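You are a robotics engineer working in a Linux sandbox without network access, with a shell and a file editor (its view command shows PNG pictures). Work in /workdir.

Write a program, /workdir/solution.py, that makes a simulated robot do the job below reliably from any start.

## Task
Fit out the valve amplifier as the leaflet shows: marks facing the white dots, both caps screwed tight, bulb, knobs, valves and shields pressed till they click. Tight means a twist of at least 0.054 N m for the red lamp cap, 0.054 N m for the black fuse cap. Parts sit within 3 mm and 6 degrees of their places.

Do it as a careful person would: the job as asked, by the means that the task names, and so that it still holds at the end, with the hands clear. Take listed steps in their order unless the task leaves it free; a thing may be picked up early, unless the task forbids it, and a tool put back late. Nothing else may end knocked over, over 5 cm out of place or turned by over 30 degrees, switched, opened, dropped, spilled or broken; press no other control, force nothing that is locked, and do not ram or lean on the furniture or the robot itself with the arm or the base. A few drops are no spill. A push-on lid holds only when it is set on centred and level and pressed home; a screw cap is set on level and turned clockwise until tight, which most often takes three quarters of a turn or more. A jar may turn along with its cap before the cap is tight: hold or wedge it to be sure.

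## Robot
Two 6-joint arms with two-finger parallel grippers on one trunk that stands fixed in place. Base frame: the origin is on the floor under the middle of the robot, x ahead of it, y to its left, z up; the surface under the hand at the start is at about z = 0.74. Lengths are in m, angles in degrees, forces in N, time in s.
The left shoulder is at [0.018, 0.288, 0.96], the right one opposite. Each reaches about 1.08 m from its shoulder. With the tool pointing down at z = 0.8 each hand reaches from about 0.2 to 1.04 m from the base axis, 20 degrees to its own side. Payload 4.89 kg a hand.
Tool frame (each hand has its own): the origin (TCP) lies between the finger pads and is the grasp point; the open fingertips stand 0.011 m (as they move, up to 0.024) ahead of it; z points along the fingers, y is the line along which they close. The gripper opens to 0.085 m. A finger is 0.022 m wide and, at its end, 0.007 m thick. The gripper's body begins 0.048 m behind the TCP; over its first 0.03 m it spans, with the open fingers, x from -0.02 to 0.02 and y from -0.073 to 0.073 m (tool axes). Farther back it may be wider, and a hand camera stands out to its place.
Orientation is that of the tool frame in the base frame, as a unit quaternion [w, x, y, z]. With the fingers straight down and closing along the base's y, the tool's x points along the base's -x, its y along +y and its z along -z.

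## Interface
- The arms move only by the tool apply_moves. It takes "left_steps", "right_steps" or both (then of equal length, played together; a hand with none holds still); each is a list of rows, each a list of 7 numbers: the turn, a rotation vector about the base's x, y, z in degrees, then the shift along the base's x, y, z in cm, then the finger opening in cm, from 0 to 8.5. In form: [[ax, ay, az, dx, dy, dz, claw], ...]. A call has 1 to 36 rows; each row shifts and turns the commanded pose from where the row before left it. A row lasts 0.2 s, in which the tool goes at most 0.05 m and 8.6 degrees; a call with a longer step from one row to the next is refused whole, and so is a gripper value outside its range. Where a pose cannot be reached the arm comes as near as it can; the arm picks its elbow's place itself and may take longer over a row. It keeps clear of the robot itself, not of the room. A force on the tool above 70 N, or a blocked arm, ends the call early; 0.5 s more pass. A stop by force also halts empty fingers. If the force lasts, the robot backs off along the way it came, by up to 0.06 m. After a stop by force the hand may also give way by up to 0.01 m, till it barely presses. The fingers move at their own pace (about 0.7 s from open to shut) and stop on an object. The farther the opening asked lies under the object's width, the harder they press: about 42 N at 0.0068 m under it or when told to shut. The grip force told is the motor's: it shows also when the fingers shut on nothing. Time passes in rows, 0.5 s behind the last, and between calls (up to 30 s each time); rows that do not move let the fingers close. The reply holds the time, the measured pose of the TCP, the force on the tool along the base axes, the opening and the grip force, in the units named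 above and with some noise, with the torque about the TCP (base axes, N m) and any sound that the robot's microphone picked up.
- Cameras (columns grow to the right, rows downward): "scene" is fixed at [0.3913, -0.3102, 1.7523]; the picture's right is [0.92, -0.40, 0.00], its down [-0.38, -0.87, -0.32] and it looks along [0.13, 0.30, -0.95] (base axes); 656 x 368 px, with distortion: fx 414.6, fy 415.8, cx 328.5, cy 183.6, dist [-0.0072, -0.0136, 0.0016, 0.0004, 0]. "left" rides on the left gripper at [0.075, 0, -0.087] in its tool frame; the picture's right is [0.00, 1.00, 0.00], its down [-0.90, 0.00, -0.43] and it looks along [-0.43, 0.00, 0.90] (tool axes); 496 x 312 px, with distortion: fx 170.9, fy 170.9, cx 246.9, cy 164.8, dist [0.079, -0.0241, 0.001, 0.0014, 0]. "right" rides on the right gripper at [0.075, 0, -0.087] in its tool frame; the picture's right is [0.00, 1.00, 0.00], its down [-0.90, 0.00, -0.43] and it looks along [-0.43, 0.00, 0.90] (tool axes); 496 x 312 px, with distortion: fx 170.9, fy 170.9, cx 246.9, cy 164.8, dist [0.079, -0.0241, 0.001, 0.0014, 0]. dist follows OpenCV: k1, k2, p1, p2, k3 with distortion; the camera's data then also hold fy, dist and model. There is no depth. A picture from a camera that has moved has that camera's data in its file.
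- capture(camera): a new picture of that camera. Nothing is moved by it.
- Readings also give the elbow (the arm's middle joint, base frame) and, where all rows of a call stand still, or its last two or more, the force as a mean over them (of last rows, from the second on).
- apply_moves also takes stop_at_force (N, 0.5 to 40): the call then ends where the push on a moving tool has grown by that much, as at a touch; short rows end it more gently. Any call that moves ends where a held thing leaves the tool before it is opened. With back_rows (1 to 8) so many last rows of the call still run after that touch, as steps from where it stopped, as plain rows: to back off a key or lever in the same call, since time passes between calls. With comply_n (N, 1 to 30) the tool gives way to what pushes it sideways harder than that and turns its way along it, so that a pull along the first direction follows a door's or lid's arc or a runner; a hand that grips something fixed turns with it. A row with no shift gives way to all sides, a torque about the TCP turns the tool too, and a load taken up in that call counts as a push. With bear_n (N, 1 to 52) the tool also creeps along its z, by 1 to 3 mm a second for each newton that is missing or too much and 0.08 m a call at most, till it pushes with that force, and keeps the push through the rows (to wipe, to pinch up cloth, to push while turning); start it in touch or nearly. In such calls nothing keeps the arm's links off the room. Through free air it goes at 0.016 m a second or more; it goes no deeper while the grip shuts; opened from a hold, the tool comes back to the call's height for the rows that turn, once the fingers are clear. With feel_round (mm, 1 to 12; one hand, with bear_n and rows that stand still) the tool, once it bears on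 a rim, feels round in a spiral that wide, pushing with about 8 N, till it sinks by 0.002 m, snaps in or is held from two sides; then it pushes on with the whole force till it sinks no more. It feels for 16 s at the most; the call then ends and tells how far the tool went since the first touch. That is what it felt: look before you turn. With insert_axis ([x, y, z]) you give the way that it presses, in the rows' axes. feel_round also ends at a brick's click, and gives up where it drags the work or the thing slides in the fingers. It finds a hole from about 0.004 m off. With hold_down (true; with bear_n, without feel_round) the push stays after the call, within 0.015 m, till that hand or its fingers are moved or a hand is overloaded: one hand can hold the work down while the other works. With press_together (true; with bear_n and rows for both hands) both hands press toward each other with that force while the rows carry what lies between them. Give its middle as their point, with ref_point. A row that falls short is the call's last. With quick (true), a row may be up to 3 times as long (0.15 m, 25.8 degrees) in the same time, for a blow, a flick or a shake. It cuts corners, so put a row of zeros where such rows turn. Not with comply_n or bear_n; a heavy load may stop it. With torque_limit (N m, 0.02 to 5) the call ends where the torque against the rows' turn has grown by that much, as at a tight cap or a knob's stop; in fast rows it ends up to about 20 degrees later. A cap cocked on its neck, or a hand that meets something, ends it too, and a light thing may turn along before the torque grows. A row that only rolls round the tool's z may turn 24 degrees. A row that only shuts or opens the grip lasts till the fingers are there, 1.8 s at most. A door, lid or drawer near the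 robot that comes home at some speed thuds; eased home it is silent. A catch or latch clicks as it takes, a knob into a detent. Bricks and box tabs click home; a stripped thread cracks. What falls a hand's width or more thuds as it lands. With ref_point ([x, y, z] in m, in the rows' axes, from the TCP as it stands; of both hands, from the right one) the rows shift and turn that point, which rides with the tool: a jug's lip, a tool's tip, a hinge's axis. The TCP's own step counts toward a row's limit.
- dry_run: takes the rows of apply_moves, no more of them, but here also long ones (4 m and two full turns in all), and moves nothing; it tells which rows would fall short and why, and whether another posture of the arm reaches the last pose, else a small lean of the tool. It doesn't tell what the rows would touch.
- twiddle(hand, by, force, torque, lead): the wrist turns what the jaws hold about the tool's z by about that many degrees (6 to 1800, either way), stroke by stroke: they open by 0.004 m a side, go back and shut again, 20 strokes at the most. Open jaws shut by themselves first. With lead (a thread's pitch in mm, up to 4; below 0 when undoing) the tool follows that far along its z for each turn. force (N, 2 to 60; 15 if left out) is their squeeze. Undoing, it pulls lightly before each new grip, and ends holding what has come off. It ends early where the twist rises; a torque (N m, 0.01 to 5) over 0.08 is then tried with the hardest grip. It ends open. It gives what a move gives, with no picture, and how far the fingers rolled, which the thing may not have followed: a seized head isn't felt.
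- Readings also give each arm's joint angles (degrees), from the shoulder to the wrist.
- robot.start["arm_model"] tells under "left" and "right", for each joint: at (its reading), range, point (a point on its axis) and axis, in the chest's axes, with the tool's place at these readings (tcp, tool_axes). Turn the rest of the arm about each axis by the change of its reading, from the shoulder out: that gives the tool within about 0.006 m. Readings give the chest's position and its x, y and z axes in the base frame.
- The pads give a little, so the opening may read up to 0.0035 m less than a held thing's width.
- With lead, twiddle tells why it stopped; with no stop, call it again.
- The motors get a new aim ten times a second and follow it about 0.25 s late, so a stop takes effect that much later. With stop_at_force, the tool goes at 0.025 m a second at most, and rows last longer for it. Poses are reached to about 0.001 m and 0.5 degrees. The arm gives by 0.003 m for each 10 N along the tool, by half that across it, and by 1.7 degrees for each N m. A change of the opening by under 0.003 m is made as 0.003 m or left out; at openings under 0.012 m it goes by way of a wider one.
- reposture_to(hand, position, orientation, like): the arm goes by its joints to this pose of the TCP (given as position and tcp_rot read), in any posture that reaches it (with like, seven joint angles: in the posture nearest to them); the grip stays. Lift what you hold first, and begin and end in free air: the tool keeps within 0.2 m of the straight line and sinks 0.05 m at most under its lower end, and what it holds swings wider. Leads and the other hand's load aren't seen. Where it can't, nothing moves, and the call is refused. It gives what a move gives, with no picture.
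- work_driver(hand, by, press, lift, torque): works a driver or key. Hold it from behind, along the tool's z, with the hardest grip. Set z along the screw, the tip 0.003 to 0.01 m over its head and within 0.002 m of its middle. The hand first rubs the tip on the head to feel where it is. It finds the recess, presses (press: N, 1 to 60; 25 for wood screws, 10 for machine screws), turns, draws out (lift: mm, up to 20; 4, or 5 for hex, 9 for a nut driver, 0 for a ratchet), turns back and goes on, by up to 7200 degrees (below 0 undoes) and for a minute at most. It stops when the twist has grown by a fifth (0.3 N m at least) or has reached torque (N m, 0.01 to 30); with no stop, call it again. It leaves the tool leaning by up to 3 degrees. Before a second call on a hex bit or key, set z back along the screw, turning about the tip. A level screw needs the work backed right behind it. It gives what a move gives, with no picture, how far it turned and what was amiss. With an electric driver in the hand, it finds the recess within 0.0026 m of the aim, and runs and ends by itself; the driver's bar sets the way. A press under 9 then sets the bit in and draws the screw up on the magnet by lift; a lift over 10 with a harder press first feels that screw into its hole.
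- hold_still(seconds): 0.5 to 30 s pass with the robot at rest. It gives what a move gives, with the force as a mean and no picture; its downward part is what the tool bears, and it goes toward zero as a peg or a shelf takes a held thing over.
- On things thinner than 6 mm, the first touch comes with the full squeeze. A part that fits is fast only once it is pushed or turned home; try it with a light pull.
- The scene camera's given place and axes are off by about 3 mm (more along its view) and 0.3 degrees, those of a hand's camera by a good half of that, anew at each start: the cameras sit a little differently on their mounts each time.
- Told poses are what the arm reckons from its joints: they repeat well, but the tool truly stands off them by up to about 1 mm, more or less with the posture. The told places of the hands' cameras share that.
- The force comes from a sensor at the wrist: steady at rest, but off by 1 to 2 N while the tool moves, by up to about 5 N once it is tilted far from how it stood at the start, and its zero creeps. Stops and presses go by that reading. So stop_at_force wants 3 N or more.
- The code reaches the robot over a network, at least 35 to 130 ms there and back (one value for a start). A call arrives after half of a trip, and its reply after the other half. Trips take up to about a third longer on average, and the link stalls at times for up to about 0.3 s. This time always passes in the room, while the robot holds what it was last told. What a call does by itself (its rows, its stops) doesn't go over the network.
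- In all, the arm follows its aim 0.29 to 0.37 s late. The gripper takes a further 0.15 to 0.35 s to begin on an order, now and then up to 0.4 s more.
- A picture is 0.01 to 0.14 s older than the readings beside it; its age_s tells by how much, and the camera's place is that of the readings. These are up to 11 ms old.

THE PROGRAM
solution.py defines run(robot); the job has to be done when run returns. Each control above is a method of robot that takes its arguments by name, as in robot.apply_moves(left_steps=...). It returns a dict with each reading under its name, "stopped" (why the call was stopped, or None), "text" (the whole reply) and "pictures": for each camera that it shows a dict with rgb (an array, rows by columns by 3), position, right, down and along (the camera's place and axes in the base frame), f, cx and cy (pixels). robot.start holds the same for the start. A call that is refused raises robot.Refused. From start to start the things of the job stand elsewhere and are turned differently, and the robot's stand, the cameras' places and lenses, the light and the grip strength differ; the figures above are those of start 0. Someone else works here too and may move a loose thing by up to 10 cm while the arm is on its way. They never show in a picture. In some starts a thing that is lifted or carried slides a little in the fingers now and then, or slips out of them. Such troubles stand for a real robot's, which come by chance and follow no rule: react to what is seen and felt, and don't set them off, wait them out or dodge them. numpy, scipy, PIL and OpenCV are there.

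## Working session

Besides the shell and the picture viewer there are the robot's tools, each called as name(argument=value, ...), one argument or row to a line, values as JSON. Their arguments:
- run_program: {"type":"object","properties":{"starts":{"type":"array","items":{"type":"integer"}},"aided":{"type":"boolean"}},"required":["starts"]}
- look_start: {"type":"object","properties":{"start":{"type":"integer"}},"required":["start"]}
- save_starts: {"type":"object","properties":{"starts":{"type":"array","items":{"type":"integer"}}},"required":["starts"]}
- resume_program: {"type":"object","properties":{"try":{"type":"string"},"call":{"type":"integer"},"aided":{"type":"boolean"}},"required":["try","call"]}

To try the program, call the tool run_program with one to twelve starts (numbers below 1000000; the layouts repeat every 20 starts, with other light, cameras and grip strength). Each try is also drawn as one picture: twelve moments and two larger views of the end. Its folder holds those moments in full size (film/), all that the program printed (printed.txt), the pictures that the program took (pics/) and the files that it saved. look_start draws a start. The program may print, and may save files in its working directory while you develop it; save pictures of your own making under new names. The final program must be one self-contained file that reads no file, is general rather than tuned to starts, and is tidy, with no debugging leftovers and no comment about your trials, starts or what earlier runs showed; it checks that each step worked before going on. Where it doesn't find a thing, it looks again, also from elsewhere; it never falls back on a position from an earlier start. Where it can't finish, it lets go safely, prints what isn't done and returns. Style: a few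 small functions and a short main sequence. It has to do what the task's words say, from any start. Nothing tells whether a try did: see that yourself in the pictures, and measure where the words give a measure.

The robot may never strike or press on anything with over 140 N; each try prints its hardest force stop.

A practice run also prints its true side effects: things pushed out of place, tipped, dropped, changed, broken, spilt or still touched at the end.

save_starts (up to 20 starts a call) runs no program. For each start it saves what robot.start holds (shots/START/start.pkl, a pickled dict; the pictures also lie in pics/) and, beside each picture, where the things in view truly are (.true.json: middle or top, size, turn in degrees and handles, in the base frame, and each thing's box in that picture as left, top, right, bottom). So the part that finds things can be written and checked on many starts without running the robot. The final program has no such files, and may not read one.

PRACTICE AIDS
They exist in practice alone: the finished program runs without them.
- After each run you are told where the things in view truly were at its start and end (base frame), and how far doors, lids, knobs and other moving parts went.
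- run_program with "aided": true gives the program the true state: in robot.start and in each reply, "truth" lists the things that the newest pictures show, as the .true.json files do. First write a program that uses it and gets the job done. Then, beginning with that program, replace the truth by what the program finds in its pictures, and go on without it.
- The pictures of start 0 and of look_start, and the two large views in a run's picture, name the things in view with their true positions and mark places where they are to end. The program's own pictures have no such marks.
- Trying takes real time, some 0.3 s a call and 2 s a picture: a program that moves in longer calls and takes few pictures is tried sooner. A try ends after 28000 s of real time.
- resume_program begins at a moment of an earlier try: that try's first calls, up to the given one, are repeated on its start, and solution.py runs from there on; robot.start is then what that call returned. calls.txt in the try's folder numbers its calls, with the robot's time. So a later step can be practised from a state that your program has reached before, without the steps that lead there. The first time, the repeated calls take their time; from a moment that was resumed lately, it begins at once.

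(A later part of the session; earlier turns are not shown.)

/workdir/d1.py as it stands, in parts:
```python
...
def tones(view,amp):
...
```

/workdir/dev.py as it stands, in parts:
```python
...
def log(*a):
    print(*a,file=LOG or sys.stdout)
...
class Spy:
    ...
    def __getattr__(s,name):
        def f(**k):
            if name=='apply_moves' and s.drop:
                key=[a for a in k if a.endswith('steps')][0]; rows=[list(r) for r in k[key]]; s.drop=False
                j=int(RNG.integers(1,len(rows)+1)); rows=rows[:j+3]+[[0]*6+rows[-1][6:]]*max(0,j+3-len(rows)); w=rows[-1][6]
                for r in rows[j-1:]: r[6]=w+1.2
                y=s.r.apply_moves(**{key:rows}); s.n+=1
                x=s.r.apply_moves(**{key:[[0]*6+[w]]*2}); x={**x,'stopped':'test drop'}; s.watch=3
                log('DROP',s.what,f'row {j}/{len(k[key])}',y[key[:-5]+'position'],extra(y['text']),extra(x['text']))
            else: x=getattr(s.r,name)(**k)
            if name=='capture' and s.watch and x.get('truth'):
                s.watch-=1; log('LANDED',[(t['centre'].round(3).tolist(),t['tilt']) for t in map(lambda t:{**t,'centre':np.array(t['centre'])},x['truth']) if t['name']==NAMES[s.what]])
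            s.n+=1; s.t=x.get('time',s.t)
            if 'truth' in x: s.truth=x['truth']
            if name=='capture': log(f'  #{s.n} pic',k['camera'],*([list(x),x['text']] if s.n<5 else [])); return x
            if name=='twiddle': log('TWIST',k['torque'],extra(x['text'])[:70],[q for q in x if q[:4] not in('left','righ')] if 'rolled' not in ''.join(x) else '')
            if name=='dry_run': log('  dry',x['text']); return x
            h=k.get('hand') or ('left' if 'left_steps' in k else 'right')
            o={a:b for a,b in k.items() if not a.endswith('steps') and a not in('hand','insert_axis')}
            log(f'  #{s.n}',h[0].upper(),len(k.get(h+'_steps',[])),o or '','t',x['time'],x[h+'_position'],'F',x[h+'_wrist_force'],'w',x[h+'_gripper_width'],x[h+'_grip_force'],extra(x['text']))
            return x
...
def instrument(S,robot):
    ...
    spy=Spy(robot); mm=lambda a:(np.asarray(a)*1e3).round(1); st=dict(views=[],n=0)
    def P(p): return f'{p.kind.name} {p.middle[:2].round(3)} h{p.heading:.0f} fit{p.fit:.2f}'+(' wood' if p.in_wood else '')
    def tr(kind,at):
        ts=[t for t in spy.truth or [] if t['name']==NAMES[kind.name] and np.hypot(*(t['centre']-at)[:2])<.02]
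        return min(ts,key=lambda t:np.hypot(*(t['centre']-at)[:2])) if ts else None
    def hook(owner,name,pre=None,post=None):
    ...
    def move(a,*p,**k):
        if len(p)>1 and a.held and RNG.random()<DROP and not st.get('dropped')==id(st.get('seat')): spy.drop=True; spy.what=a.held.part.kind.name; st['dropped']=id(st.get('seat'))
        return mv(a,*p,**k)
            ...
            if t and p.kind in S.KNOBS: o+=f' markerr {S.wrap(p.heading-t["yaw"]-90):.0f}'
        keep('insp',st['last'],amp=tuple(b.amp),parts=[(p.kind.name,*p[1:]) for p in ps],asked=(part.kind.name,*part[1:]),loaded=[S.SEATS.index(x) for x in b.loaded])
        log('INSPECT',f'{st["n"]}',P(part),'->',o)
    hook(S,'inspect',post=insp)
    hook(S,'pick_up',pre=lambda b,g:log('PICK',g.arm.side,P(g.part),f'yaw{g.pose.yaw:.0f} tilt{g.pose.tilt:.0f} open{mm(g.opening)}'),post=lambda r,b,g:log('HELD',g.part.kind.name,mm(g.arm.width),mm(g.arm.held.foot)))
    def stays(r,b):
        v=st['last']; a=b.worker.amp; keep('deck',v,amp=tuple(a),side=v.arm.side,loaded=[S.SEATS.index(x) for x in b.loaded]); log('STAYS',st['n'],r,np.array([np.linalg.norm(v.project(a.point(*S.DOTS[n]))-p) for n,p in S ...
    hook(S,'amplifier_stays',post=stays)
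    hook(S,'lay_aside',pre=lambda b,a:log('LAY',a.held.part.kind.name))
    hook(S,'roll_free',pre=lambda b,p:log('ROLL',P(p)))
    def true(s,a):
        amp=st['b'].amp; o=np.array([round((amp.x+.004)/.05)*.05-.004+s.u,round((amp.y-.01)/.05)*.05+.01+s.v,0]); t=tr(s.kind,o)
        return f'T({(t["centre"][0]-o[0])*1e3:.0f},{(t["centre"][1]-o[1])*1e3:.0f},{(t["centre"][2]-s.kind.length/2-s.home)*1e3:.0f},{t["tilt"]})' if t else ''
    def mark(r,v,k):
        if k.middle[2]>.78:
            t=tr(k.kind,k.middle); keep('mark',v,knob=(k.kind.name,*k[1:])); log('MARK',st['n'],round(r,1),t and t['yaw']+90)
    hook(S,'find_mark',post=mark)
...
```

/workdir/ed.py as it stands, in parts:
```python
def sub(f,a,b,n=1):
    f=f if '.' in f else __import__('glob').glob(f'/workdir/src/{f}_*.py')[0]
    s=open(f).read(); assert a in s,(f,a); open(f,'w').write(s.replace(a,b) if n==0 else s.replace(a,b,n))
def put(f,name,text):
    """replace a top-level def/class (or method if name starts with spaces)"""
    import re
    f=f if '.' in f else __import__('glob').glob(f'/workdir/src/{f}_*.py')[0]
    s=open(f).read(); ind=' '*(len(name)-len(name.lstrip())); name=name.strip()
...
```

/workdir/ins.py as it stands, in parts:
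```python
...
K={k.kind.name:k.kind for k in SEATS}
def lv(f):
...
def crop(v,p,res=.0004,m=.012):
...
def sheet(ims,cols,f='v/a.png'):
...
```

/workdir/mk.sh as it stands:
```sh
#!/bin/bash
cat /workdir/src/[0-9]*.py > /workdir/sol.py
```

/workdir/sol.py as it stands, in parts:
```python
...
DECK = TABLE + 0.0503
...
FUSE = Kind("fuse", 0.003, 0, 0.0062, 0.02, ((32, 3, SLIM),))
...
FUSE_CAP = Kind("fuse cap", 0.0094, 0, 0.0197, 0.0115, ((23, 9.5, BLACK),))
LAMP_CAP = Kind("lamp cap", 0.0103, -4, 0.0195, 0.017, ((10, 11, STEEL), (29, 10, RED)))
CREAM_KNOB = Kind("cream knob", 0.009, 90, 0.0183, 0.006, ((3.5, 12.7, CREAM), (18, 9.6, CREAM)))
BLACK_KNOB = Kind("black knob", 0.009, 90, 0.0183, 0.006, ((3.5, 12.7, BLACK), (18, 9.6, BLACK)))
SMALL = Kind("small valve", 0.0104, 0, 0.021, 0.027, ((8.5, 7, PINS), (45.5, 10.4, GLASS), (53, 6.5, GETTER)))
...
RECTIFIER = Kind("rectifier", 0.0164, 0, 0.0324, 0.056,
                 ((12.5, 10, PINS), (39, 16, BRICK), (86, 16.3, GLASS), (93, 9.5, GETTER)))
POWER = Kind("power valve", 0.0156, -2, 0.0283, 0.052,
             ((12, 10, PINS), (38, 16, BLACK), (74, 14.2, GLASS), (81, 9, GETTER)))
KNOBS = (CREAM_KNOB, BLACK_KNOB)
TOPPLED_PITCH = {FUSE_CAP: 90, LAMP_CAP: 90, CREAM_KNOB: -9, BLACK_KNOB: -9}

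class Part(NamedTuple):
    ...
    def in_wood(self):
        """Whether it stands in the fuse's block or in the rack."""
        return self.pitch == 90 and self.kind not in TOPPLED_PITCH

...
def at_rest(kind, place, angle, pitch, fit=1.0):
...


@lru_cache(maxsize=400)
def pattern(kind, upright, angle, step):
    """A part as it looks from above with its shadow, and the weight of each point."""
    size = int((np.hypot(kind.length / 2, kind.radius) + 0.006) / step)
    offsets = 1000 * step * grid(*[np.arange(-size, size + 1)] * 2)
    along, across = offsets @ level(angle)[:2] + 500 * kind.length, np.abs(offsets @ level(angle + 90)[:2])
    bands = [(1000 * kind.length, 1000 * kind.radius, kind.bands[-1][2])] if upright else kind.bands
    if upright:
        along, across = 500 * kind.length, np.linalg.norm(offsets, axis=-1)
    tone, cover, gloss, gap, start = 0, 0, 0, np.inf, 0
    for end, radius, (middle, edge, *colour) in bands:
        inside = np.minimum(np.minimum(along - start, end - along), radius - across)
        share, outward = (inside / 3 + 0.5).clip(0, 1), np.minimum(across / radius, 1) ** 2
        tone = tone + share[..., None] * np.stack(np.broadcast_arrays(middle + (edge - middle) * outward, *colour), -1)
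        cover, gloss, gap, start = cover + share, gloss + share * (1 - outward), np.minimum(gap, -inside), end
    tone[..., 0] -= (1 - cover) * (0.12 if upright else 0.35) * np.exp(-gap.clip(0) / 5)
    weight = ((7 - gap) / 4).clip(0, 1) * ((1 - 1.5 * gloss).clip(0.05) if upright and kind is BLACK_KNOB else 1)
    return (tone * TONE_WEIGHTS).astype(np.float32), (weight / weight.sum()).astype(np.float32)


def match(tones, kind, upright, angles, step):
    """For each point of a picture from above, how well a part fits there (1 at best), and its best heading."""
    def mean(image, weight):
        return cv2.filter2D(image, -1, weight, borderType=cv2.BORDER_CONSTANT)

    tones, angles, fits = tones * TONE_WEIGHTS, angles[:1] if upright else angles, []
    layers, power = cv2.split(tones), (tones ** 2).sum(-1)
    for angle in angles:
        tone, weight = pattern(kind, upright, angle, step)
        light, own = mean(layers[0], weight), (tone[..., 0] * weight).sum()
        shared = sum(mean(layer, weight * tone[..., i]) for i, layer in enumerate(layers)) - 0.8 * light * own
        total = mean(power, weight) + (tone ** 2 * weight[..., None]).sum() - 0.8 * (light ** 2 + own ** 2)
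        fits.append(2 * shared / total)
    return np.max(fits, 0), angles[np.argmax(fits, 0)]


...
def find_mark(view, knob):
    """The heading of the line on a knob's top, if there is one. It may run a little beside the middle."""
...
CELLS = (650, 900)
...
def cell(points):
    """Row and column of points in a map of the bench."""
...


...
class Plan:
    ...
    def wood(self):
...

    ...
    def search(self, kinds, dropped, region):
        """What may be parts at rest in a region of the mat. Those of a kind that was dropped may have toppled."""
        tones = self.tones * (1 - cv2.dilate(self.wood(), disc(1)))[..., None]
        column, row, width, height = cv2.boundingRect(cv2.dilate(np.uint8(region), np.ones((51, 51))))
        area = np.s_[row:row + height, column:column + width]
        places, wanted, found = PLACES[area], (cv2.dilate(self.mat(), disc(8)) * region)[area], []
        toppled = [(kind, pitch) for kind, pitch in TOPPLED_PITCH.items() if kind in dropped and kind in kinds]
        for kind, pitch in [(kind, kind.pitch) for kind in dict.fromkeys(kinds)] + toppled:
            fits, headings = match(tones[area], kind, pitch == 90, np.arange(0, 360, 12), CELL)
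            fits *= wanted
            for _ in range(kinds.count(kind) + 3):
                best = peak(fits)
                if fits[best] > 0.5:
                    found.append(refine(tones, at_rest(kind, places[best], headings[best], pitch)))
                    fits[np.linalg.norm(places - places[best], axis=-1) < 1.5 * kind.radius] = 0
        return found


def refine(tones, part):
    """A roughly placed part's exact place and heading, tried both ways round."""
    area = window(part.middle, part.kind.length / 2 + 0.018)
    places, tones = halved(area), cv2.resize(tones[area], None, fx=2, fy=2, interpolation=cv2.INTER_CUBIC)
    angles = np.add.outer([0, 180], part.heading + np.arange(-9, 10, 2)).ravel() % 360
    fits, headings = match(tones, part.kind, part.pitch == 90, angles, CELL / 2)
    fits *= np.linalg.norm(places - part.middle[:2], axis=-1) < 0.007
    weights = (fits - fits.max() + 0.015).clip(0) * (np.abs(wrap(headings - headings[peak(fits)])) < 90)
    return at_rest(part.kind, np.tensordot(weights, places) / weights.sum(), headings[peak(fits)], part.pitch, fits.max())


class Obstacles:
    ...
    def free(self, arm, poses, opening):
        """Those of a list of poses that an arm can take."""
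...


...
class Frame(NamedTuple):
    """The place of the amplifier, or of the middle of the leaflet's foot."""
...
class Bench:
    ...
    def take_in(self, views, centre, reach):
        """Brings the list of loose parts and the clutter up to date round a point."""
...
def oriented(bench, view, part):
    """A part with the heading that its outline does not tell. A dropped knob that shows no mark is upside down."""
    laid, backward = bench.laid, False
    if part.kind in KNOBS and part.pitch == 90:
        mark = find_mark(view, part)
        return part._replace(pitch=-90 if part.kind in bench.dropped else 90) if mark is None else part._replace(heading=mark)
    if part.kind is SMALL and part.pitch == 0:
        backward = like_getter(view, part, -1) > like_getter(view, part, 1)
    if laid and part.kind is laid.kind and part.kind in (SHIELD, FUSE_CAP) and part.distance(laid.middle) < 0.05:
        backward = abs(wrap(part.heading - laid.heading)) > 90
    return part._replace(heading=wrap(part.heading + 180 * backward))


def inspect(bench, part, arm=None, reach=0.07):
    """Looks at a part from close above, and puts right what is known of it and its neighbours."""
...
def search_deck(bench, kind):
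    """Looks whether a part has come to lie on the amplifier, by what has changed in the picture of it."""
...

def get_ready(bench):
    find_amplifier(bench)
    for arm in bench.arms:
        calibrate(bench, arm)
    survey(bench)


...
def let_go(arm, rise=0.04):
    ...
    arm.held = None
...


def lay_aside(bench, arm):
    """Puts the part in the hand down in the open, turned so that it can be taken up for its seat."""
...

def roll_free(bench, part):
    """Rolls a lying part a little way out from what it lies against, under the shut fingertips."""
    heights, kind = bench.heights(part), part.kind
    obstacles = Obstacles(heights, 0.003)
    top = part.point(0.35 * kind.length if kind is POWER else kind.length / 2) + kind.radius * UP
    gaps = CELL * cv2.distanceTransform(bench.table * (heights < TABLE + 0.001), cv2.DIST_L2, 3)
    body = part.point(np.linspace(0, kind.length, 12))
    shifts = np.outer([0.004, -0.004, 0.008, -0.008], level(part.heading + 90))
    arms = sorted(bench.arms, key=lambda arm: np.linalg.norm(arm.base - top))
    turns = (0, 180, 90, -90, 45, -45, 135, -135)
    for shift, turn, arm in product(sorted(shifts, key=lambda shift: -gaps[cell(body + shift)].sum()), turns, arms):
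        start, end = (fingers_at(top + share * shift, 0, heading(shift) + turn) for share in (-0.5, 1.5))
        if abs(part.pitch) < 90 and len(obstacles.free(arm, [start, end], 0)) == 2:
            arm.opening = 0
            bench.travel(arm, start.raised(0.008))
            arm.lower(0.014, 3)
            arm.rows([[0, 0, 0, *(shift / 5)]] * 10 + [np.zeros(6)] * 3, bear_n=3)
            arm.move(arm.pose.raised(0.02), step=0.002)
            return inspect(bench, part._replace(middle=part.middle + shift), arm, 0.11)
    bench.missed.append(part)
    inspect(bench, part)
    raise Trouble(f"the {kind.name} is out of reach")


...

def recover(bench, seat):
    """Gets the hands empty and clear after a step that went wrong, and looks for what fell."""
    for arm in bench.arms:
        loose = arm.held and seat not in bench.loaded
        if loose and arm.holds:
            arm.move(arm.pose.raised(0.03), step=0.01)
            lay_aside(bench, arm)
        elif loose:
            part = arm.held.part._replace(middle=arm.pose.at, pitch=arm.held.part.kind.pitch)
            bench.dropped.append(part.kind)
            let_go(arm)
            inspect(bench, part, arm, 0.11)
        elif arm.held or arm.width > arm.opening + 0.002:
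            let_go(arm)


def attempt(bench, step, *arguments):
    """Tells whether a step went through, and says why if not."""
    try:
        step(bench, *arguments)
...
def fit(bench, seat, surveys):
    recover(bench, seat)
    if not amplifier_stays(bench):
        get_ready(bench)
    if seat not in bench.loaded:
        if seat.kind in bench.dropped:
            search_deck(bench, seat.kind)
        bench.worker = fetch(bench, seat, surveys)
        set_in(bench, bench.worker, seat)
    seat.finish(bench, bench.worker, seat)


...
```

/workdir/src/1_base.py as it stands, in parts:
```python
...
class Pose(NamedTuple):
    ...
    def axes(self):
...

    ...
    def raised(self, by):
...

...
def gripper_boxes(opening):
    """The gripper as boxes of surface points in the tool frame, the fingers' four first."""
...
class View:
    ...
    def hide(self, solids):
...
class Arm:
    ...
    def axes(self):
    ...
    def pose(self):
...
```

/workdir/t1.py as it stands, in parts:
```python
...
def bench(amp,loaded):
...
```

```bash
cd /workdir && python3 - <<'E'
from ed import *
sub('6','''        if seat.kind in bench.dropped:
            search_deck(bench, seat.kind)
''','')
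put('6','recover','''
def recover(bench, seat):
    """Gets the hands empty and clear after a step that went wrong, and looks for what fell."""
    fallen = None
    for arm in bench.arms:
        loose = arm.held and seat not in bench.loaded
        if loose and arm.holds:
            arm.move(arm.pose.raised(0.03), step=0.01)
            lay_aside(bench, arm)
        elif loose:
            fallen = at_rest(arm.held.part.kind, arm.pose.at, 0, arm.held.part.kind.pitch)
            bench.dropped.append(fallen.kind)
        if arm.held or arm.width > arm.opening + 0.002:
            let_go(arm)
    if bench.deck_view and seat not in bench.loaded:
        search_deck(bench, fallen.kind if fallen else seat.kind)
    if fallen:
        inspect(bench, fallen, reach=0.11)
''')
sub('5','''            roll_free(bench, part)
        else:''','''            roll_free(bench, part)
            if part.on_deck:
                search_deck(bench, part.kind)
        else:''')
sub('4','''    laid, backward = bench.laid, False
    if part.kind in KNOBS and part.pitch == 90:''','''    laid, backward = bench.laid, False
    if part.kind in KNOBS and part.pitch == 90 and not part.on_deck:''')
sub('4','''def get_ready(bench):
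''','''def get_ready(bench):
    bench.deck_view = None
''')
sub('dev.py',"log('MARK',st['n'],round(r,1),","log('MARK',st['n'],r and round(r,1),")
sub('dev.py',"j=int(RNG.integers(1,len(rows)+1));","j=int(RNG.integers(1,min(33,len(rows))+1));")
sub('dev.py',"+(' wood' if p.in_wood else '')","+(' wood' if p.in_wood else '')+(f' PITCH{p.pitch}' if p.toppled else '')+' DECK'*bool(p.on_deck)")
sub('dev.py',"    hook(S,'lay_aside',","    hook(S,'search_deck',post=lambda r,b,k:[log('ONDECK',P(p),(lambda t:t and (mm(p.middle-t['centre']),t['tilt']))(tr(p.kind,p.middle))) for p in b.parts if p.on_deck])\n    hook(S,'lay_aside',")
E
./mk.sh; cat > t5.py <<'E'
from t1 import *
def try_(s,ns,kind):
    for n in ns:
        d=lv(f'runs/022_start{s}/insp_{n:03d}.pkl'); b=bench(d['amp'],d['loaded']); v=d['v']
        v.free[:]=1; v.hide(v.pose.at + box @ v.pose.axes.T for box in gripper_boxes(round(v.opening, 3))[:9])
        b.leaflet=Frame(b.amp.x+.19,b.amp.y,0); b.dropped=[K[kind]]
        b.plan.mat=lambda:np.ones(CELLS,np.uint8)
        b.take_in([v],v.at,.11)
        print(s,n,[(p.kind.name,p.middle[:2].round(3).tolist(),round(float(p.heading)),p.pitch,round(float(p.fit),2),'*'*any(p is q for q in b.parts)) for p in b.candidates if p.kind.name==kind and p.fit>.6],[(np.round(t['centre'],3).tolist(),t['tilt'],t['yaw']) for t in d['truth'] if kind.split()[0] in t['name'] and kind.split()[1] in t['name'] and np.hypot(*(t['centre']-v.at)[:2])<.12])
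try_(42,[27,29],'cream knob'); try_(43,[39,41,42,43],'cream knob'); try_(45,[35,37],'lamp cap'); try_(44,[13,15],'fuse cap'); try_(45,[14,16],'fuse cap')
E
python3 t5.py 2>&1 | cut -c1-400; grep -v '^  #' runs/022_start43/log.txt | sed -n '/FIT 5/,/FIT 6/p' | grep -E 'INSPECT|ROLL|DROP|SAYS' | head | cut -c1-150
```

```text
42 27 [] [([0.438, -0.039, 0.749], 180, 51.0)]
42 29 [('cream knob', [0.731, -0.156], 351, 90, 0.9, '*'), ('cream knob', [0.691, -0.246], 351, 90, 0.65, '*'), ('cream knob', [0.732, -0.155], 33, -9, 0.83, ''), ('cream knob', [0.69, -0.246], 259, -9, 0.62, '')] [([0.731, -0.156, 0.749], 0, 35.0)]
43 39 [('cream knob', [0.558, -0.329], 351, 90, 0.88, '*'), ('cream knob', [0.558, -0.33], 303, -9, 0.8, '')] [([0.559, -0.33, 0.749], 0, -57.0)]
Traceback (most recent call last):
  File "/workdir/t5.py", line 10, in <module>
    try_(42,[27,29],'cream knob'); try_(43,[39,41,42,43],'cream knob'); try_(45,[35,37],'lamp cap'); try_(44,[13,15],'fuse cap'); try_(45,[14,16],'fuse cap')
                                   ~~~~^^^^^^^^^^^^^^^^^^^^^^^^^^^^^^^
  File "/workdir/t5.py", line 4, in try_
    d=lv(f'runs/022_start{s}/insp_{n:03d}.pkl'); b=bench(d['amp'],d['loaded']); v=d['v']
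  File "/workdir/ins.py", line 4, in lv
    d=pickle.load(open(f,'rb')); pic,pose,op,at,axes=d['view']
                  ~~~~^^^^^^^^
FileNotFoundError: [Errno 2] No such file or directory: 'runs/022_start43/insp_041.pkl'
INSPECT 42 small valve [0.56 0.22] h0 fit0.65 wood -> 
INSPECT 43 small valve [0.62 0.22] h0 fit0.65 wood -> 
INSPECT 44 small valve [0.68 0.22] h0 fit0.65 wood -> small valve [0.683 0.223] h0 fit0.95 wood err[1.2 1.6] yaw-90.0
INSPECT 45 cream knob [0.496 0.096] h351 fit0.93 -> cream knob [0.497 0.096] h10 fit0.93 err[-0.1  0.4] yaw-81.0 markerr 1
DROP cream knob row 10/17 [0.5732, -0.0496, 0.8583]  
SAYS Trouble: the arm was stopped on its way: test drop call 394
INSPECT 46 cream knob [ 0.573 -0.049] h10 fit0.93 -> 
INSPECT 48 cream knob [0.541 0.009] h351 fit0.78 -> cream knob [0.544 0.007] h0 fit0.69 err[-0.5 -0.5] yaw-88.0 markerr -2
INSPECT 49 small valve [0.562 0.221] h0 fit0.65 wood -> 
INSPECT 50 small valve [0.622 0.221] h0 fit0.65 wood -> 
```

```bash
cd /workdir && sed -i 's/^try_(42.*/if __name__=="__main__": exec(sys.argv[1])/' t5.py && grep -v '^  #' runs/022_start42/log.txt | sed -n '/FIT 4/,/FIT 6/p' | grep -E 'INSPECT|ROLL|DROP|SAYS' | head -12| cut -c1-150; python3 t5.py "try_(43,[46,48],'cream knob'); try_(45,[35,37],'lamp cap'); try_(44,[13,15],'fuse cap'); try_(45,[14,16],'fuse cap')" | cut -c1-400
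```

```text
INSPECT 26 cream knob [ 0.455 -0.094] h351 fit0.91 -> cream knob [ 0.455 -0.094] h-108 fit0.89 err[-0.   0.9] yaw162.0 markerr -0
DROP cream knob row 7/21 [0.4892, -0.0213, 0.8543]  
SAYS Trouble: the arm was stopped on its way: test drop call 250
INSPECT 27 cream knob [ 0.489 -0.021] h-108 fit0.89 -> 
INSPECT 29 cream knob [ 0.732 -0.156] h351 fit0.83 -> cream knob [ 0.731 -0.156] h126 fit0.90 err[-0.   0.2] yaw35.0 markerr 1
INSPECT 32 cream knob [ 0.438 -0.04 ] h351 fit0.70 -> cream knob [ 0.438 -0.04 ] h125 fit0.63 err[-0.4 -0.6] yaw51.0 markerr -16
INSPECT 33 small valve [0.51 0.22] h0 fit0.65 wood -> 
INSPECT 34 small valve [0.57 0.22] h0 fit0.65 wood -> 
INSPECT 35 small valve [0.63 0.22] h0 fit0.65 wood -> 
INSPECT 36 cream knob [ 0.437 -0.039] h351 fit0.65 -> cream knob [ 0.437 -0.039] h94 fit0.62 err[-0.5 -0.4] yaw51.0 markerr -47
DROP cream knob row 4/12 [0.4888, -0.0606, 0.856]  
SAYS Trouble: the arm was stopped on its way: test drop call 363
43 46 [('cream knob', [0.543, 0.01], 351, 90, 0.79, ''), ('cream knob', [0.542, 0.009], 193, -9, 0.82, '*'), ('cream knob', [0.51, -0.087], 327, -9, 0.66, '')] [([0.544, 0.008, 0.751], 99, -88.0)]
43 48 [('cream knob', [0.544, 0.007], 351, 90, 0.68, ''), ('cream knob', [0.544, 0.008], 187, -9, 0.75, '*')] [([0.59, 0.086, 0.802], 0, -90.0), ([0.544, 0.008, 0.751], 99, -88.0)]
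45 35 [('lamp cap', [0.4, -0.316], 333, -4, 0.91, ''), ('lamp cap', [0.408, -0.323], 141, -4, 0.9, ''), ('lamp cap', [0.404, -0.319], 351, 90, 0.95, '*')] []
45 37 [('lamp cap', [0.41, -0.324], 137, -4, 0.9, ''), ('lamp cap', [0.402, -0.317], 321, -4, 0.9, ''), ('lamp cap', [0.4, -0.327], 43, -4, 0.8, ''), ('lamp cap', [0.406, -0.321], 351, 90, 0.95, '*')] [([0.405, -0.32, 0.754], 0, 3.0)]
44 13 [('fuse cap', [0.686, -0.264], 351, 90, 0.65, '')] []
44 15 [('fuse cap', [0.687, -0.266], 19, 0, 0.68, ''), ('fuse cap', [0.686, -0.266], 351, 90, 0.78, '*')] []
45 14 [] []
45 16 [('fuse cap', [0.656, 0.144], 87, 0, 0.7, ''), ('fuse cap', [0.612, 0.202], 7, 0, 0.64, '')] []
```

```bash
cd /workdir && python3 - <<'E'
from t5 import *
ims=[]
for s,n,c,h in ((42,27,(.438,-.039),0),(42,32,(.438,-.039),0),(43,46,(.543,.009),190),(43,48,(.544,.008),187)):
    d=lv(f'runs/022_start{s}/insp_{n:03d}.pkl'); v=d['v']; p=at_rest(CREAM_KNOB,np.array(c),h,90)
    ims.append(crop(v,p,res=.0002)); print(v.at)
    b=bench(d['amp'],d['loaded']); v.free[:]=1; v.hide(v.pose.at + box @ v.pose.axes.T for box in gripper_boxes(round(v.opening, 3))[:9])
    b.leaflet=Frame(b.amp.x+.19,b.amp.y,0); b.plan.mat=lambda:np.ones(CELLS,np.uint8); b.take_in([v],v.at,.11)
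    print(b.plan.tones[cell(p.middle+[.007,0,0])], b.plan.wood()[cell(p.middle+[.007,0,0])], refine(b.plan.tones,p).fit)
sheet(ims,4)
E
```

```text
[ 0.48825422 -0.02250175  0.90960446]
[ 0.6846923   0.06333101 -0.14329238  0.01107178] 0 0.57923913
[ 0.43549209 -0.03883101  0.91072608]
[ 0.6760805   0.06129238 -0.13372989  0.00860642] 0 0.6274373
[ 0.5737949  -0.04939885  0.90973698]
[ 0.22364257  0.06929434 -0.15307808  0.02010316] 0 0.7922976
[0.54113832 0.01015523 0.90976403]
[ 0.40189517  0.05661641 -0.13655765  0.02474761] 0 0.68162054
```

View /workdir/v/a.png

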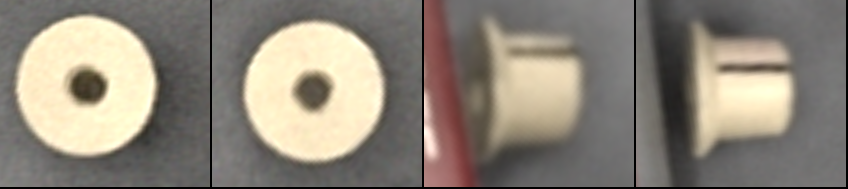

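```bash
cd /workdir && python3 - <<'E'
from ed import *
sub('2','TOPPLED_PITCH = {FUSE_CAP: 90, LAMP_CAP: 90, CREAM_KNOB: -9, BLACK_KNOB: -9}','TOPPLED_PITCHES = ((FUSE_CAP, 90), (LAMP_CAP, 90), (CREAM_KNOB, -9), (CREAM_KNOB, -90), (BLACK_KNOB, -9))')
sub('2','self.pitch == 90 and self.kind not in TOPPLED_PITCH','self.pitch == 90 and self.kind in (FUSE, SMALL, POWER, RECTIFIER)')
sub('2','def pattern(kind, upright, angle, step):','def pattern(kind, pitch, angle, step):')
sub('2','''    bands = [(1000 * kind.length, 1000 * kind.radius, kind.bands[-1][2])] if upright else kind.bands
    if upright:
        along, across = 500 * kind.length, np.linalg.norm(offsets, axis=-1)
''','''    bands, upright = kind.bands, abs(pitch) == 90
    if upright:
        ring = 8 * (pitch < 0)
        bands = [(1000 * kind.length, 1000 * kind.radius - ring + (pitch < 0), bands[-1][2])]
        along, across = 500 * kind.length, np.abs(np.linalg.norm(offsets, axis=-1) - ring)
''')
sub('2','def match(tones, kind, upright, angles, step):','def match(tones, kind, pitch, angles, step):')
sub('2','angles[:1] if upright else angles','angles[:1] if abs(pitch) == 90 else angles')
sub('2','pattern(kind, upright, angle, step)\n        light','pattern(kind, pitch, angle, step)\n        light')
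sub('3','TOPPLED_PITCH.items()','TOPPLED_PITCHES')
sub('3','kind, pitch == 90, np.arange','kind, pitch, np.arange')
sub('3','part.kind, part.pitch == 90, angles','part.kind, part.pitch, angles')
E
./mk.sh; python3 t5.py "try_(42,[27,32,26,29],'cream knob'); try_(43,[48],'cream knob')" | cut -c1-400
```

```text
42 27 [('cream knob', [0.435, -0.04], 351, -90, 0.84, '*')] [([0.438, -0.039, 0.749], 180, 51.0)]
42 32 [('cream knob', [0.438, -0.04], 351, 90, 0.63, ''), ('cream knob', [0.437, -0.039], 351, -90, 0.88, '*')] [([0.438, -0.039, 0.749], 180, 51.0)]
42 26 [('cream knob', [0.455, -0.094], 351, 90, 0.89, '*'), ('cream knob', [0.454, -0.093], 165, -9, 0.81, ''), ('cream knob', [0.455, -0.095], 351, -90, 0.82, '')] [([0.455, -0.095, 0.749], 0, 162.0)]
42 29 [('cream knob', [0.731, -0.156], 351, 90, 0.9, '*'), ('cream knob', [0.691, -0.246], 351, 90, 0.65, '*'), ('cream knob', [0.732, -0.155], 33, -9, 0.83, ''), ('cream knob', [0.69, -0.246], 259, -9, 0.62, ''), ('cream knob', [0.731, -0.155], 351, -90, 0.81, ''), ('cream knob', [0.691, -0.246], 351, -90, 0.63, '')] [([0.731, -0.156, 0.749], 0, 35.0)]
43 48 [('cream knob', [0.544, 0.007], 351, 90, 0.68, ''), ('cream knob', [0.544, 0.008], 187, -9, 0.75, '*')] [([0.59, 0.086, 0.802], 0, -90.0), ([0.544, 0.008, 0.751], 99, -88.0)]
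```

```bash
cd /workdir && python3 - <<'E'
from ed import *
sub('4','''    if part.kind in KNOBS and part.pitch == 90 and not part.on_deck:
        mark = find_mark(view, part)
        return part._replace(pitch=-90 if part.kind in bench.dropped else 90) if mark is None else part._replace(heading=mark)
''','''    if part.kind in KNOBS and abs(part.pitch) == 90 and not part.on_deck:
        mark = find_mark(view, part._replace(pitch=90))
        return part._replace(heading=mark or 0, pitch=-90 if mark is None and part.kind in bench.dropped else 90)
''')
E
./mk.sh; python3 -c "import sol,dev"
```

```text
(no output)
```

run_program(
  starts=[67,70,61,62,63,64,65,69],
  aided=true,
)

```text
start 67: the program ran to its end; ended at 4290 s after 1834 calls; force stops 0; side effects: none; picture: runs/023_start67/film.png
truly, at the start (base frame, m): mains fuse middle [0.564, -0.181, 0.761], turned -68.0 degrees; small valve middle [0.704, 0.364, 0.75], turned 81.0 degrees; valve shield middle [0.419, -0.148, 0.755], turned 96.0 degrees; small valve middle [0.725, 0.312, 0.75], turned -9.0 degrees; valve shield middle [0.44, -0.032, 0.755], turned -26.0 degrees; small valve middle [0.74, 0.161, 0.75], turned -54.0 degrees; valve shield middle [0.863, -0.185, 0.755], turned 136.0 degrees; power valve middle [0.695, 0.42, 0.756], turned 156.0 degrees; power valve middle [0.442, 0.269, 0.756], turned -100.0 degrees; rectifier valve middle [0.408, 0.367, 0.756], turned -128.0 degrees; cream amplifier knob middle [0.747, -0.061, 0.749], turned -176.0 degrees; black amplifier knob middle [0.386, 0.074, 0.749], turned -28.0 degrees; black amplifier knob middle [0.403, 0.204, 0.749], turned -70.0 degrees; black amplifier knob middle [0.45, 0.139, 0.749], turned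 18.0 degrees; cream amplifier knob middle [0.369, 0.274, 0.749], turned -88.0 degrees; pilot bulb middle [0.559, -0.09, 0.745], turned -99.0 degrees
truly, at the end (base frame, m): small valve middle [0.596, 0.234, 0.818], turned 177.0 degrees; valve shield middle [0.596, 0.234, 0.82], turned 45.0 degrees; small valve middle [0.596, 0.188, 0.818], turned 146.0 degrees; valve shield middle [0.596, 0.188, 0.82], turned 106.0 degrees; small valve middle [0.596, 0.142, 0.818], turned 147.0 degrees; valve shield middle [0.482, 0.101, 0.769], turned -1.0 degrees; power valve middle [0.596, 0.09, 0.832], turned -89.0 degrees; power valve middle [0.596, 0.039, 0.833], turned -90.0 degrees; rectifier valve middle [0.596, -0.014, 0.839], turned -90.0 degrees; cream amplifier knob middle [0.54, 0.068, 0.802], turned -90.0 degrees; black amplifier knob middle [0.54, 0.11, 0.802], turned -89.0 degrees; black amplifier knob middle [0.54, 0.152, 0.802], turned -89.0 degrees; black amplifier knob middle [0.54, 0.194, 0.802], turned -90.0 degrees; cream amplifier knob middle [0.54, 0.236, 0.802], turned -90.0 degrees; red lamp cap middle [0.54, 0.025, 0.81], turned -85.0 degrees; black fuse cap middle [0.54, -0.018, 0.815], turned 165.0 degrees
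Trouble: the fingers did not find the cream knob
Trouble: the small valve is out of reach
Trouble: the fingers did not find the small valve
Trouble: no small valve could be picked up
Not done: shield

start 70: the program ran to its end; ended at 2885 s after 1279 calls; force stops 0; side effects: none; picture: runs/023_start70/film.png
truly, at the start (base frame, m): mains fuse middle [0.69, -0.365, 0.761], turned -112.0 degrees; small valve middle [0.657, 0.231, 0.75], turned -6.0 degrees; valve shield middle [0.505, -0.236, 0.755], turned -176.0 degrees; small valve middle [0.613, 0.247, 0.75], turned 117.0 degrees; valve shield middle [0.503, -0.144, 0.755], turned -36.0 degrees; small valve middle [0.474, 0.061, 0.75], turned 70.0 degrees; valve shield middle [0.496, -0.299, 0.755], turned 101.0 degrees; power valve middle [0.542, 0.194, 0.755], turned 167.0 degrees; power valve middle [0.506, 0.119, 0.755], turned 160.0 degrees; rectifier valve middle [0.836, 0.107, 0.756], turned -70.0 degrees; cream amplifier knob middle [0.842, -0.096, 0.749], turned -173.0 degrees; black amplifier knob middle [0.832, -0.152, 0.749], turned -18.0 degrees; black amplifier knob middle [0.568, -0.105, 0.749], turned -111.0 degrees; black amplifier knob middle [0.567, -0.215, 0.749], turned 140.0 degrees; cream amplifier knob middle [0.53, -0.391, 0.749], turned 91.0 degrees; pilot bulb middle [0.845, -0.353, 0.745], turned -77.0 degrees
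truly, at the end (base frame, m): small valve middle [0.696, 0.034, 0.818], turned 146.0 degrees; valve shield middle [0.696, 0.034, 0.82], turned 164.0 degrees; small valve middle [0.696, -0.012, 0.818], turned -146.0 degrees; valve shield middle [0.696, -0.012, 0.82], turned -162.0 degrees; small valve middle [0.696, -0.058, 0.818], turned -53.0 degrees; valve shield middle [0.582, -0.298, 0.769], turned -46.0 degrees; power valve middle [0.696, -0.11, 0.833], turned -89.0 degrees; power valve middle [0.697, -0.161, 0.833], turned -88.0 degrees; rectifier valve middle [0.697, -0.213, 0.839], turned -89.0 degrees; cream amplifier knob middle [0.64, 0.036, 0.802], turned -92.0 degrees; black amplifier knob middle [0.64, -0.048, 0.802], turned -89.0 degrees; black amplifier knob middle [0.64, -0.09, 0.802], turned -90.0 degrees; black amplifier knob middle [0.64, -0.006, 0.802], turned -90.0 degrees; cream amplifier knob middle [0.64, -0.132, 0.802], turned -89.0 degrees; red lamp cap middle [0.64, -0.175, 0.81], turned 93.0 degrees; black fuse cap middle [0.64, -0.218, 0.815], turned -78.0 degrees
Trouble: the fingers did not find the black knob
Trouble: no shield could be picked up
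Not done: shield

start 61: the program ran to its end; ended at 3277 s after 1399 calls; force stops 0; side effects: none; picture: runs/023_start61/film.png
truly, at the start (base frame, m): mains fuse middle [0.519, -0.29, 0.761], turned -78.0 degrees; small valve middle [0.529, 0.201, 0.75], turned 105.0 degrees; valve shield middle [0.379, 0.001, 0.755], turned 168.0 degrees; small valve middle [0.737, -0.005, 0.75], turned -5.0 degrees; valve shield middle [0.397, -0.154, 0.755], turned 98.0 degrees; small valve middle [0.405, 0.163, 0.75], turned 117.0 degrees; valve shield middle [0.462, -0.159, 0.755], turned 140.0 degrees; power valve middle [0.658, 0.234, 0.756], turned 22.0 degrees; power valve middle [0.752, -0.154, 0.756], turned -9.0 degrees; rectifier valve middle [0.419, 0.082, 0.756], turned -4.0 degrees; cream amplifier knob middle [0.459, -0.338, 0.749], turned 126.0 degrees; black amplifier knob middle [0.761, 0.071, 0.749], turned -133.0 degrees; black amplifier knob middle [0.42, -0.096, 0.749], turned 69.0 degrees; black amplifier knob middle [0.448, -0.239, 0.749], turned -114.0 degrees; cream amplifier knob middle [0.462, 0.007, 0.749], turned 5.0 degrees; pilot bulb middle [0.728, -0.115, 0.745], turned -112.0 degrees
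truly, at the end (base frame, m): mains fuse middle [0.54, -0.218, 0.806], turned -101.0 degrees; small valve middle [0.596, -0.012, 0.818], turned -124.0 degrees; valve shield middle [0.596, -0.012, 0.82], turned 89.0 degrees; small valve middle [0.596, -0.058, 0.818], turned -170.0 degrees; valve shield middle [0.596, 0.034, 0.82], turned 165.0 degrees; small valve middle [0.596, 0.034, 0.818], turned -33.0 degrees; valve shield middle [0.626, 0.092, 0.773], turned 0.0 degrees; power valve middle [0.966, 0.178, 0.756], turned 169.0 degrees; power valve middle [0.596, -0.161, 0.832], turned -90.0 degrees; rectifier valve middle [0.597, -0.214, 0.839], turned -88.0 degrees; cream amplifier knob middle [0.54, 0.036, 0.802], turned -90.0 degrees; black amplifier knob middle [0.556, -0.064, 0.801], turned -27.0 degrees; black amplifier knob middle [0.54, -0.006, 0.802], turned -89.0 degrees; black amplifier knob middle [0.54, -0.048, 0.802], turned -89.0 degrees; cream amplifier knob middle [0.54, -0.132, 0.802], turned -89.0 degrees; pilot bulb middle [0.611, -0.254, 0.745], turned -140.0 degrees
Trouble: the bulb is out of reach
Trouble: no bulb could be picked up
Trouble: no fuse cap could be picked up
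Trouble: the fingers did not find the black knob
Not done: bulb, fuse cap, lamp cap, black knob, shield, power valve

start 62: the program ran to its end; ended at 6104 s after 2671 calls; force stops 0; side effects: valve shield3 on the floor; picture: runs/023_start62/film.png
truly, at the start (base frame, m): mains fuse middle [0.498, -0.223, 0.761], turned -95.0 degrees; small valve middle [0.587, 0.267, 0.75], turned -25.0 degrees; valve shield middle [0.625, -0.244, 0.755], turned -65.0 degrees; small valve middle [0.705, 0.194, 0.75], turned -82.0 degrees; valve shield middle [0.411, -0.229, 0.755], turned 8.0 degrees; small valve middle [0.539, 0.124, 0.75], turned -174.0 degrees; valve shield middle [0.701, -0.254, 0.755], turned -148.0 degrees; power valve middle [0.414, 0.232, 0.756], turned 114.0 degrees; power valve middle [0.381, 0.032, 0.756], turned 131.0 degrees; rectifier valve middle [0.386, -0.128, 0.756], turned -78.0 degrees; cream amplifier knob middle [0.455, -0.095, 0.749], turned 162.0 degrees; black amplifier knob middle [0.448, -0.151, 0.749], turned 153.0 degrees; black amplifier knob middle [0.544, -0.315, 0.749], turned -165.0 degrees; black amplifier knob middle [0.463, -0.005, 0.749], turned 141.0 degrees; cream amplifier knob middle [0.731, -0.156, 0.749], turned 35.0 degrees; pilot bulb middle [0.398, -0.348, 0.745], turned -69.0 degrees
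truly, at the end (base frame, m): small valve middle [0.596, 0.038, 0.818], turned -146.0 degrees; valve shield middle [0.596, 0.038, 0.82], turned 165.0 degrees; valve shield middle [0.596, 0.084, 0.821], turned 177.0 degrees; small valve middle [0.539, 0.124, 0.75], turned -174.0 degrees; power valve middle [0.596, -0.111, 0.833], turned -90.0 degrees; power valve middle [0.596, -0.06, 0.833], turned -88.0 degrees; rectifier valve middle [0.597, -0.164, 0.839], turned -91.0 degrees; cream amplifier knob middle [0.54, 0.086, 0.802], turned -91.0 degrees; black amplifier knob middle [0.54, -0.04, 0.802], turned -90.0 degrees; black amplifier knob middle [0.54, 0.044, 0.802], turned -90.0 degrees; black amplifier knob middle [0.54, 0.002, 0.802], turned -90.0 degrees; cream amplifier knob middle [0.451, -0.073, 0.751], turned 111.0 degrees; pilot bulb middle [0.513, -0.22, 0.76], turned -69.0 degrees; red lamp cap middle [0.466, -0.306, 0.75], turned 13.0 degrees; black fuse cap middle [0.54, -0.168, 0.815], turned 103.0 degrees; maple guitar neck middle [0.493, -0.867, 0.774], turned -90.0 degrees
Trouble: the bulb is out of reach
Trouble: no bulb could be picked up
Trouble: the fingers did not find the cream knob
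Trouble: no cream knob could be picked up
Not done: bulb, lamp cap, cream knob, small valve, shield, shield

start 63: the program ran to its end; ended at 3140 s after 1278 calls; force stops 0; side effects: valve shield1 on the floor; picture: runs/023_start63/film.png
truly, at the start (base frame, m): mains fuse middle [0.605, -0.229, 0.761], turned -109.0 degrees; small valve middle [0.445, -0.08, 0.75], turned -127.0 degrees; valve shield middle [0.498, -0.074, 0.755], turned -114.0 degrees; small valve middle [0.485, 0.27, 0.75], turned -6.0 degrees; valve shield middle [0.794, -0.009, 0.755], turned 154.0 degrees; small valve middle [0.682, 0.221, 0.778], turned -90.0 degrees; valve shield middle [0.656, -0.316, 0.755], turned -28.0 degrees; power valve middle [0.798, 0.121, 0.756], turned -85.0 degrees; power valve middle [0.741, 0.288, 0.756], turned 133.0 degrees; rectifier valve middle [0.745, 0.18, 0.756], turned -105.0 degrees; cream amplifier knob middle [0.559, -0.33, 0.749], turned -57.0 degrees; black amplifier knob middle [0.584, 0.293, 0.749], turned 119.0 degrees; black amplifier knob middle [0.547, -0.247, 0.749], turned -24.0 degrees; black amplifier knob middle [0.485, 0.142, 0.749], turned 69.0 degrees; cream amplifier knob middle [0.523, 0.087, 0.749], turned -84.0 degrees; pilot bulb middle [0.781, -0.179, 0.745], turned -5.0 degrees
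truly, at the end (base frame, m): small valve middle [0.646, 0.038, 0.818], turned 142.0 degrees; small valve middle [0.646, 0.084, 0.818], turned -178.0 degrees; valve shield middle [0.681, -0.026, 0.804], turned 1.0 degrees; small valve middle [0.584, 0.125, 0.751], turned 83.0 degrees; valve shield middle [0.646, 0.084, 0.82], turned -178.0 degrees; power valve middle [0.646, -0.06, 0.833], turned -91.0 degrees; power valve middle [0.646, -0.111, 0.833], turned -89.0 degrees; rectifier valve middle [0.646, -0.164, 0.838], turned -91.0 degrees; cream amplifier knob middle [0.59, 0.086, 0.802], turned -90.0 degrees; black amplifier knob middle [0.59, 0.089, 0.82], turned -135.0 degrees; black amplifier knob middle [0.59, -0.04, 0.802], turned -90.0 degrees; black amplifier knob middle [0.59, 0.044, 0.802], turned -90.0 degrees; cream amplifier knob middle [0.59, -0.082, 0.802], turned -91.0 degrees; red lamp cap middle [0.59, -0.125, 0.81], turned 74.0 degrees; black fuse cap middle [0.59, -0.168, 0.815], turned 115.0 degrees; maple guitar neck middle [0.543, -0.867, 0.774], turned -90.0 degrees
Trouble: the fingers did not find the fuse cap
Trouble: the black knob is out of reach
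Trouble: the small valve is out of reach
Trouble: no small valve could be picked up
Not done: black knob, small valve, shield, shield

start 64: the program ran to its end; ended at 4528 s after 1881 calls; force stops 0; side effects: amp knob4 on the floor; picture: runs/023_start64/film.png
truly, at the start (base frame, m): mains fuse middle [0.841, -0.315, 0.761], turned -65.0 degrees; small valve middle [0.756, 0.329, 0.75], turned 173.0 degrees; valve shield middle [0.556, -0.059, 0.755], turned -101.0 degrees; small valve middle [0.721, 0.349, 0.75], turned -116.0 degrees; valve shield middle [0.61, -0.239, 0.755], turned 155.0 degrees; small valve middle [0.79, 0.266, 0.75], turned 108.0 degrees; valve shield middle [0.83, -0.054, 0.755], turned -86.0 degrees; power valve middle [0.472, 0.016, 0.755], turned -59.0 degrees; power valve middle [0.525, 0.267, 0.756], turned -107.0 degrees; rectifier valve middle [0.504, 0.17, 0.756], turned -84.0 degrees; cream amplifier knob middle [0.508, -0.275, 0.749], turned 157.0 degrees; black amplifier knob middle [0.556, 0.028, 0.749], turned -29.0 degrees; black amplifier knob middle [0.849, 0.061, 0.749], turned -177.0 degrees; black amplifier knob middle [0.491, -0.18, 0.749], turned 137.0 degrees; cream amplifier knob middle [0.768, -0.261, 0.749], turned -123.0 degrees; pilot bulb middle [0.605, -0.334, 0.745], turned -38.0 degrees
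truly, at the end (base frame, m): small valve middle [0.696, -0.008, 0.818], turned -125.0 degrees; valve shield middle [0.696, 0.084, 0.82], turned -136.0 degrees; small valve middle [0.696, 0.038, 0.818], turned 178.0 degrees; valve shield middle [0.696, -0.008, 0.82], turned -165.0 degrees; small valve middle [0.696, 0.084, 0.818], turned 176.0 degrees; valve shield middle [0.696, 0.038, 0.82], turned -134.0 degrees; power valve middle [0.696, -0.111, 0.833], turned -88.0 degrees; power valve middle [0.696, -0.06, 0.833], turned -89.0 degrees; rectifier valve middle [0.696, -0.164, 0.839], turned -90.0 degrees; cream amplifier knob middle [0.64, 0.086, 0.802], turned -89.0 degrees; black amplifier knob middle [0.64, 0.002, 0.802], turned -90.0 degrees; black amplifier knob middle [0.64, 0.044, 0.802], turned -90.0 degrees; cream amplifier knob middle [0.64, -0.082, 0.802], turned -89.0 degrees; red lamp cap middle [0.64, -0.125, 0.81], turned 88.0 degrees; black fuse cap middle [0.64, -0.168, 0.815], turned -88.0 degrees; maple guitar neck middle [0.593, -0.867, 0.774], turned -90.0 degrees
Trouble: no fuse could be picked up
Trouble: the fingers did not find the fuse
Trouble: the fingers did not find the lamp cap
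Trouble: no black knob could be picked up
Not done: black knob

start 65: the program ran to its end; ended at 4098 s after 1684 calls; force stops 0; side effects: large valve1 broken; picture: runs/023_start65/film.png
truly, at the start (base frame, m): mains fuse middle [0.575, -0.298, 0.761], turned -98.0 degrees; small valve middle [0.62, 0.205, 0.75], turned -121.0 degrees; valve shield middle [0.683, -0.379, 0.755], turned 89.0 degrees; small valve middle [0.748, -0.055, 0.75], turned 38.0 degrees; valve shield middle [0.446, -0.234, 0.755], turned -45.0 degrees; small valve middle [0.658, 0.138, 0.75], turned -102.0 degrees; valve shield middle [0.492, -0.381, 0.755], turned -48.0 degrees; power valve middle [0.383, -0.014, 0.756], turned -146.0 degrees; power valve middle [0.377, 0.059, 0.756], turned -145.0 degrees; rectifier valve middle [0.389, 0.12, 0.756], turned 128.0 degrees; cream amplifier knob middle [0.586, -0.367, 0.749], turned -134.0 degrees; black amplifier knob middle [0.452, -0.132, 0.749], turned -156.0 degrees; black amplifier knob middle [0.389, -0.162, 0.749], turned -165.0 degrees; black amplifier knob middle [0.461, 0.02, 0.749], turned -164.0 degrees; cream amplifier knob middle [0.743, 0.037, 0.749], turned -149.0 degrees; pilot bulb middle [0.409, -0.296, 0.745], turned 175.0 degrees
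truly, at the end (base frame, m): small valve middle [0.596, -0.012, 0.818], turned 146.0 degrees; valve shield middle [0.596, 0.034, 0.82], turned 165.0 degrees; small valve middle [0.596, 0.034, 0.818], turned -170.0 degrees; valve shield middle [0.596, -0.058, 0.82], turned 45.0 degrees; small valve middle [0.623, -0.088, 0.8], turned 42.0 degrees; valve shield middle [0.44, -0.09, 0.755], turned -90.0 degrees; power valve middle [-8.317, 2.058, -60.022], turned -1.0 degrees; power valve middle [0.596, -0.161, 0.833], turned -89.0 degrees; rectifier valve middle [0.596, -0.214, 0.839], turned -89.0 degrees; cream amplifier knob middle [0.54, -0.132, 0.802], turned -91.0 degrees; black amplifier knob middle [0.54, -0.048, 0.802], turned -90.0 degrees; black amplifier knob middle [0.54, -0.006, 0.802], turned -90.0 degrees; black amplifier knob middle [0.54, -0.09, 0.802], turned -89.0 degrees; cream amplifier knob middle [0.54, 0.036, 0.802], turned -90.0 degrees; red lamp cap middle [0.54, -0.175, 0.81], turned -51.0 degrees; black fuse cap middle [0.54, -0.218, 0.815], turned -159.0 degrees
truly, parts that move: brown flat box left front ear turns from 90 (shut) to 0 (open) degrees: -0 at the start, -0 to -0 on the way, -0 at the end; brown flat box right lid wing turns from 90 (shut) to 0 (open) degrees: 0 at the start, 0 to 0 on the way, 0 at the end
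Trouble: the fingers did not find the bulb
Trouble: the small valve is out of reach
Trouble: the fingers did not find the small valve
Trouble: the fingers did not find the shield
Not done: shield, power valve

start 69: the program ran to its end; ended at 5304 s after 1908 calls; force stops 0; side effects: valve shield1 on the floor; picture: runs/023_start69/film.png
truly, at the start (base frame, m): mains fuse middle [0.579, -0.31, 0.761], turned -75.0 degrees; small valve middle [0.471, 0.29, 0.75], turned -119.0 degrees; valve shield middle [0.418, -0.026, 0.755], turned -79.0 degrees; small valve middle [0.735, 0.114, 0.75], turned 169.0 degrees; valve shield middle [0.411, -0.156, 0.755], turned -79.0 degrees; small valve middle [0.399, 0.034, 0.75], turned -38.0 degrees; valve shield middle [0.741, -0.184, 0.755], turned -161.0 degrees; power valve middle [0.741, 0.049, 0.756], turned -169.0 degrees; power valve middle [0.73, 0.209, 0.756], turned 84.0 degrees; rectifier valve middle [0.604, 0.307, 0.756], turned -71.0 degrees; cream amplifier knob middle [0.597, -0.233, 0.749], turned 125.0 degrees; black amplifier knob middle [0.449, -0.212, 0.749], turned -105.0 degrees; black amplifier knob middle [0.742, -0.011, 0.749], turned 68.0 degrees; black amplifier knob middle [0.417, 0.236, 0.749], turned -99.0 degrees; cream amplifier knob middle [0.476, 0.188, 0.749], turned -42.0 degrees; pilot bulb middle [0.75, -0.273, 0.745], turned -82.0 degrees
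truly, at the end (base frame, m): small valve middle [0.596, 0.084, 0.818], turned 179.0 degrees; valve shield middle [0.33, -0.13, 0.015], turned -54.0 degrees; small valve middle [0.596, 0.038, 0.818], turned 123.0 degrees; valve shield middle [0.596, 0.038, 0.82], turned 166.0 degrees; small valve middle [0.596, -0.008, 0.818], turned 123.0 degrees; valve shield middle [0.596, 0.084, 0.82], turned 165.0 degrees; power valve middle [0.596, -0.111, 0.833], turned -89.0 degrees; power valve middle [0.665, 0.134, 0.755], turned 87.0 degrees; rectifier valve middle [0.596, -0.164, 0.839], turned -89.0 degrees; cream amplifier knob middle [0.54, 0.086, 0.802], turned -90.0 degrees; black amplifier knob middle [0.54, -0.04, 0.802], turned -90.0 degrees; black amplifier knob middle [0.54, 0.002, 0.802], turned -89.0 degrees; black amplifier knob middle [0.54, 0.044, 0.802], turned -90.0 degrees; cream amplifier knob middle [0.54, -0.082, 0.802], turned -89.0 degrees; red lamp cap middle [0.54, -0.125, 0.81], turned 15.0 degrees; black fuse cap middle [0.54, -0.168, 0.815], turned 88.0 degrees
Trouble: the cream knob is out of reach
Trouble: no shield could be picked up
Trouble: no power valve could be picked up
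Not done: shield, power valve
```

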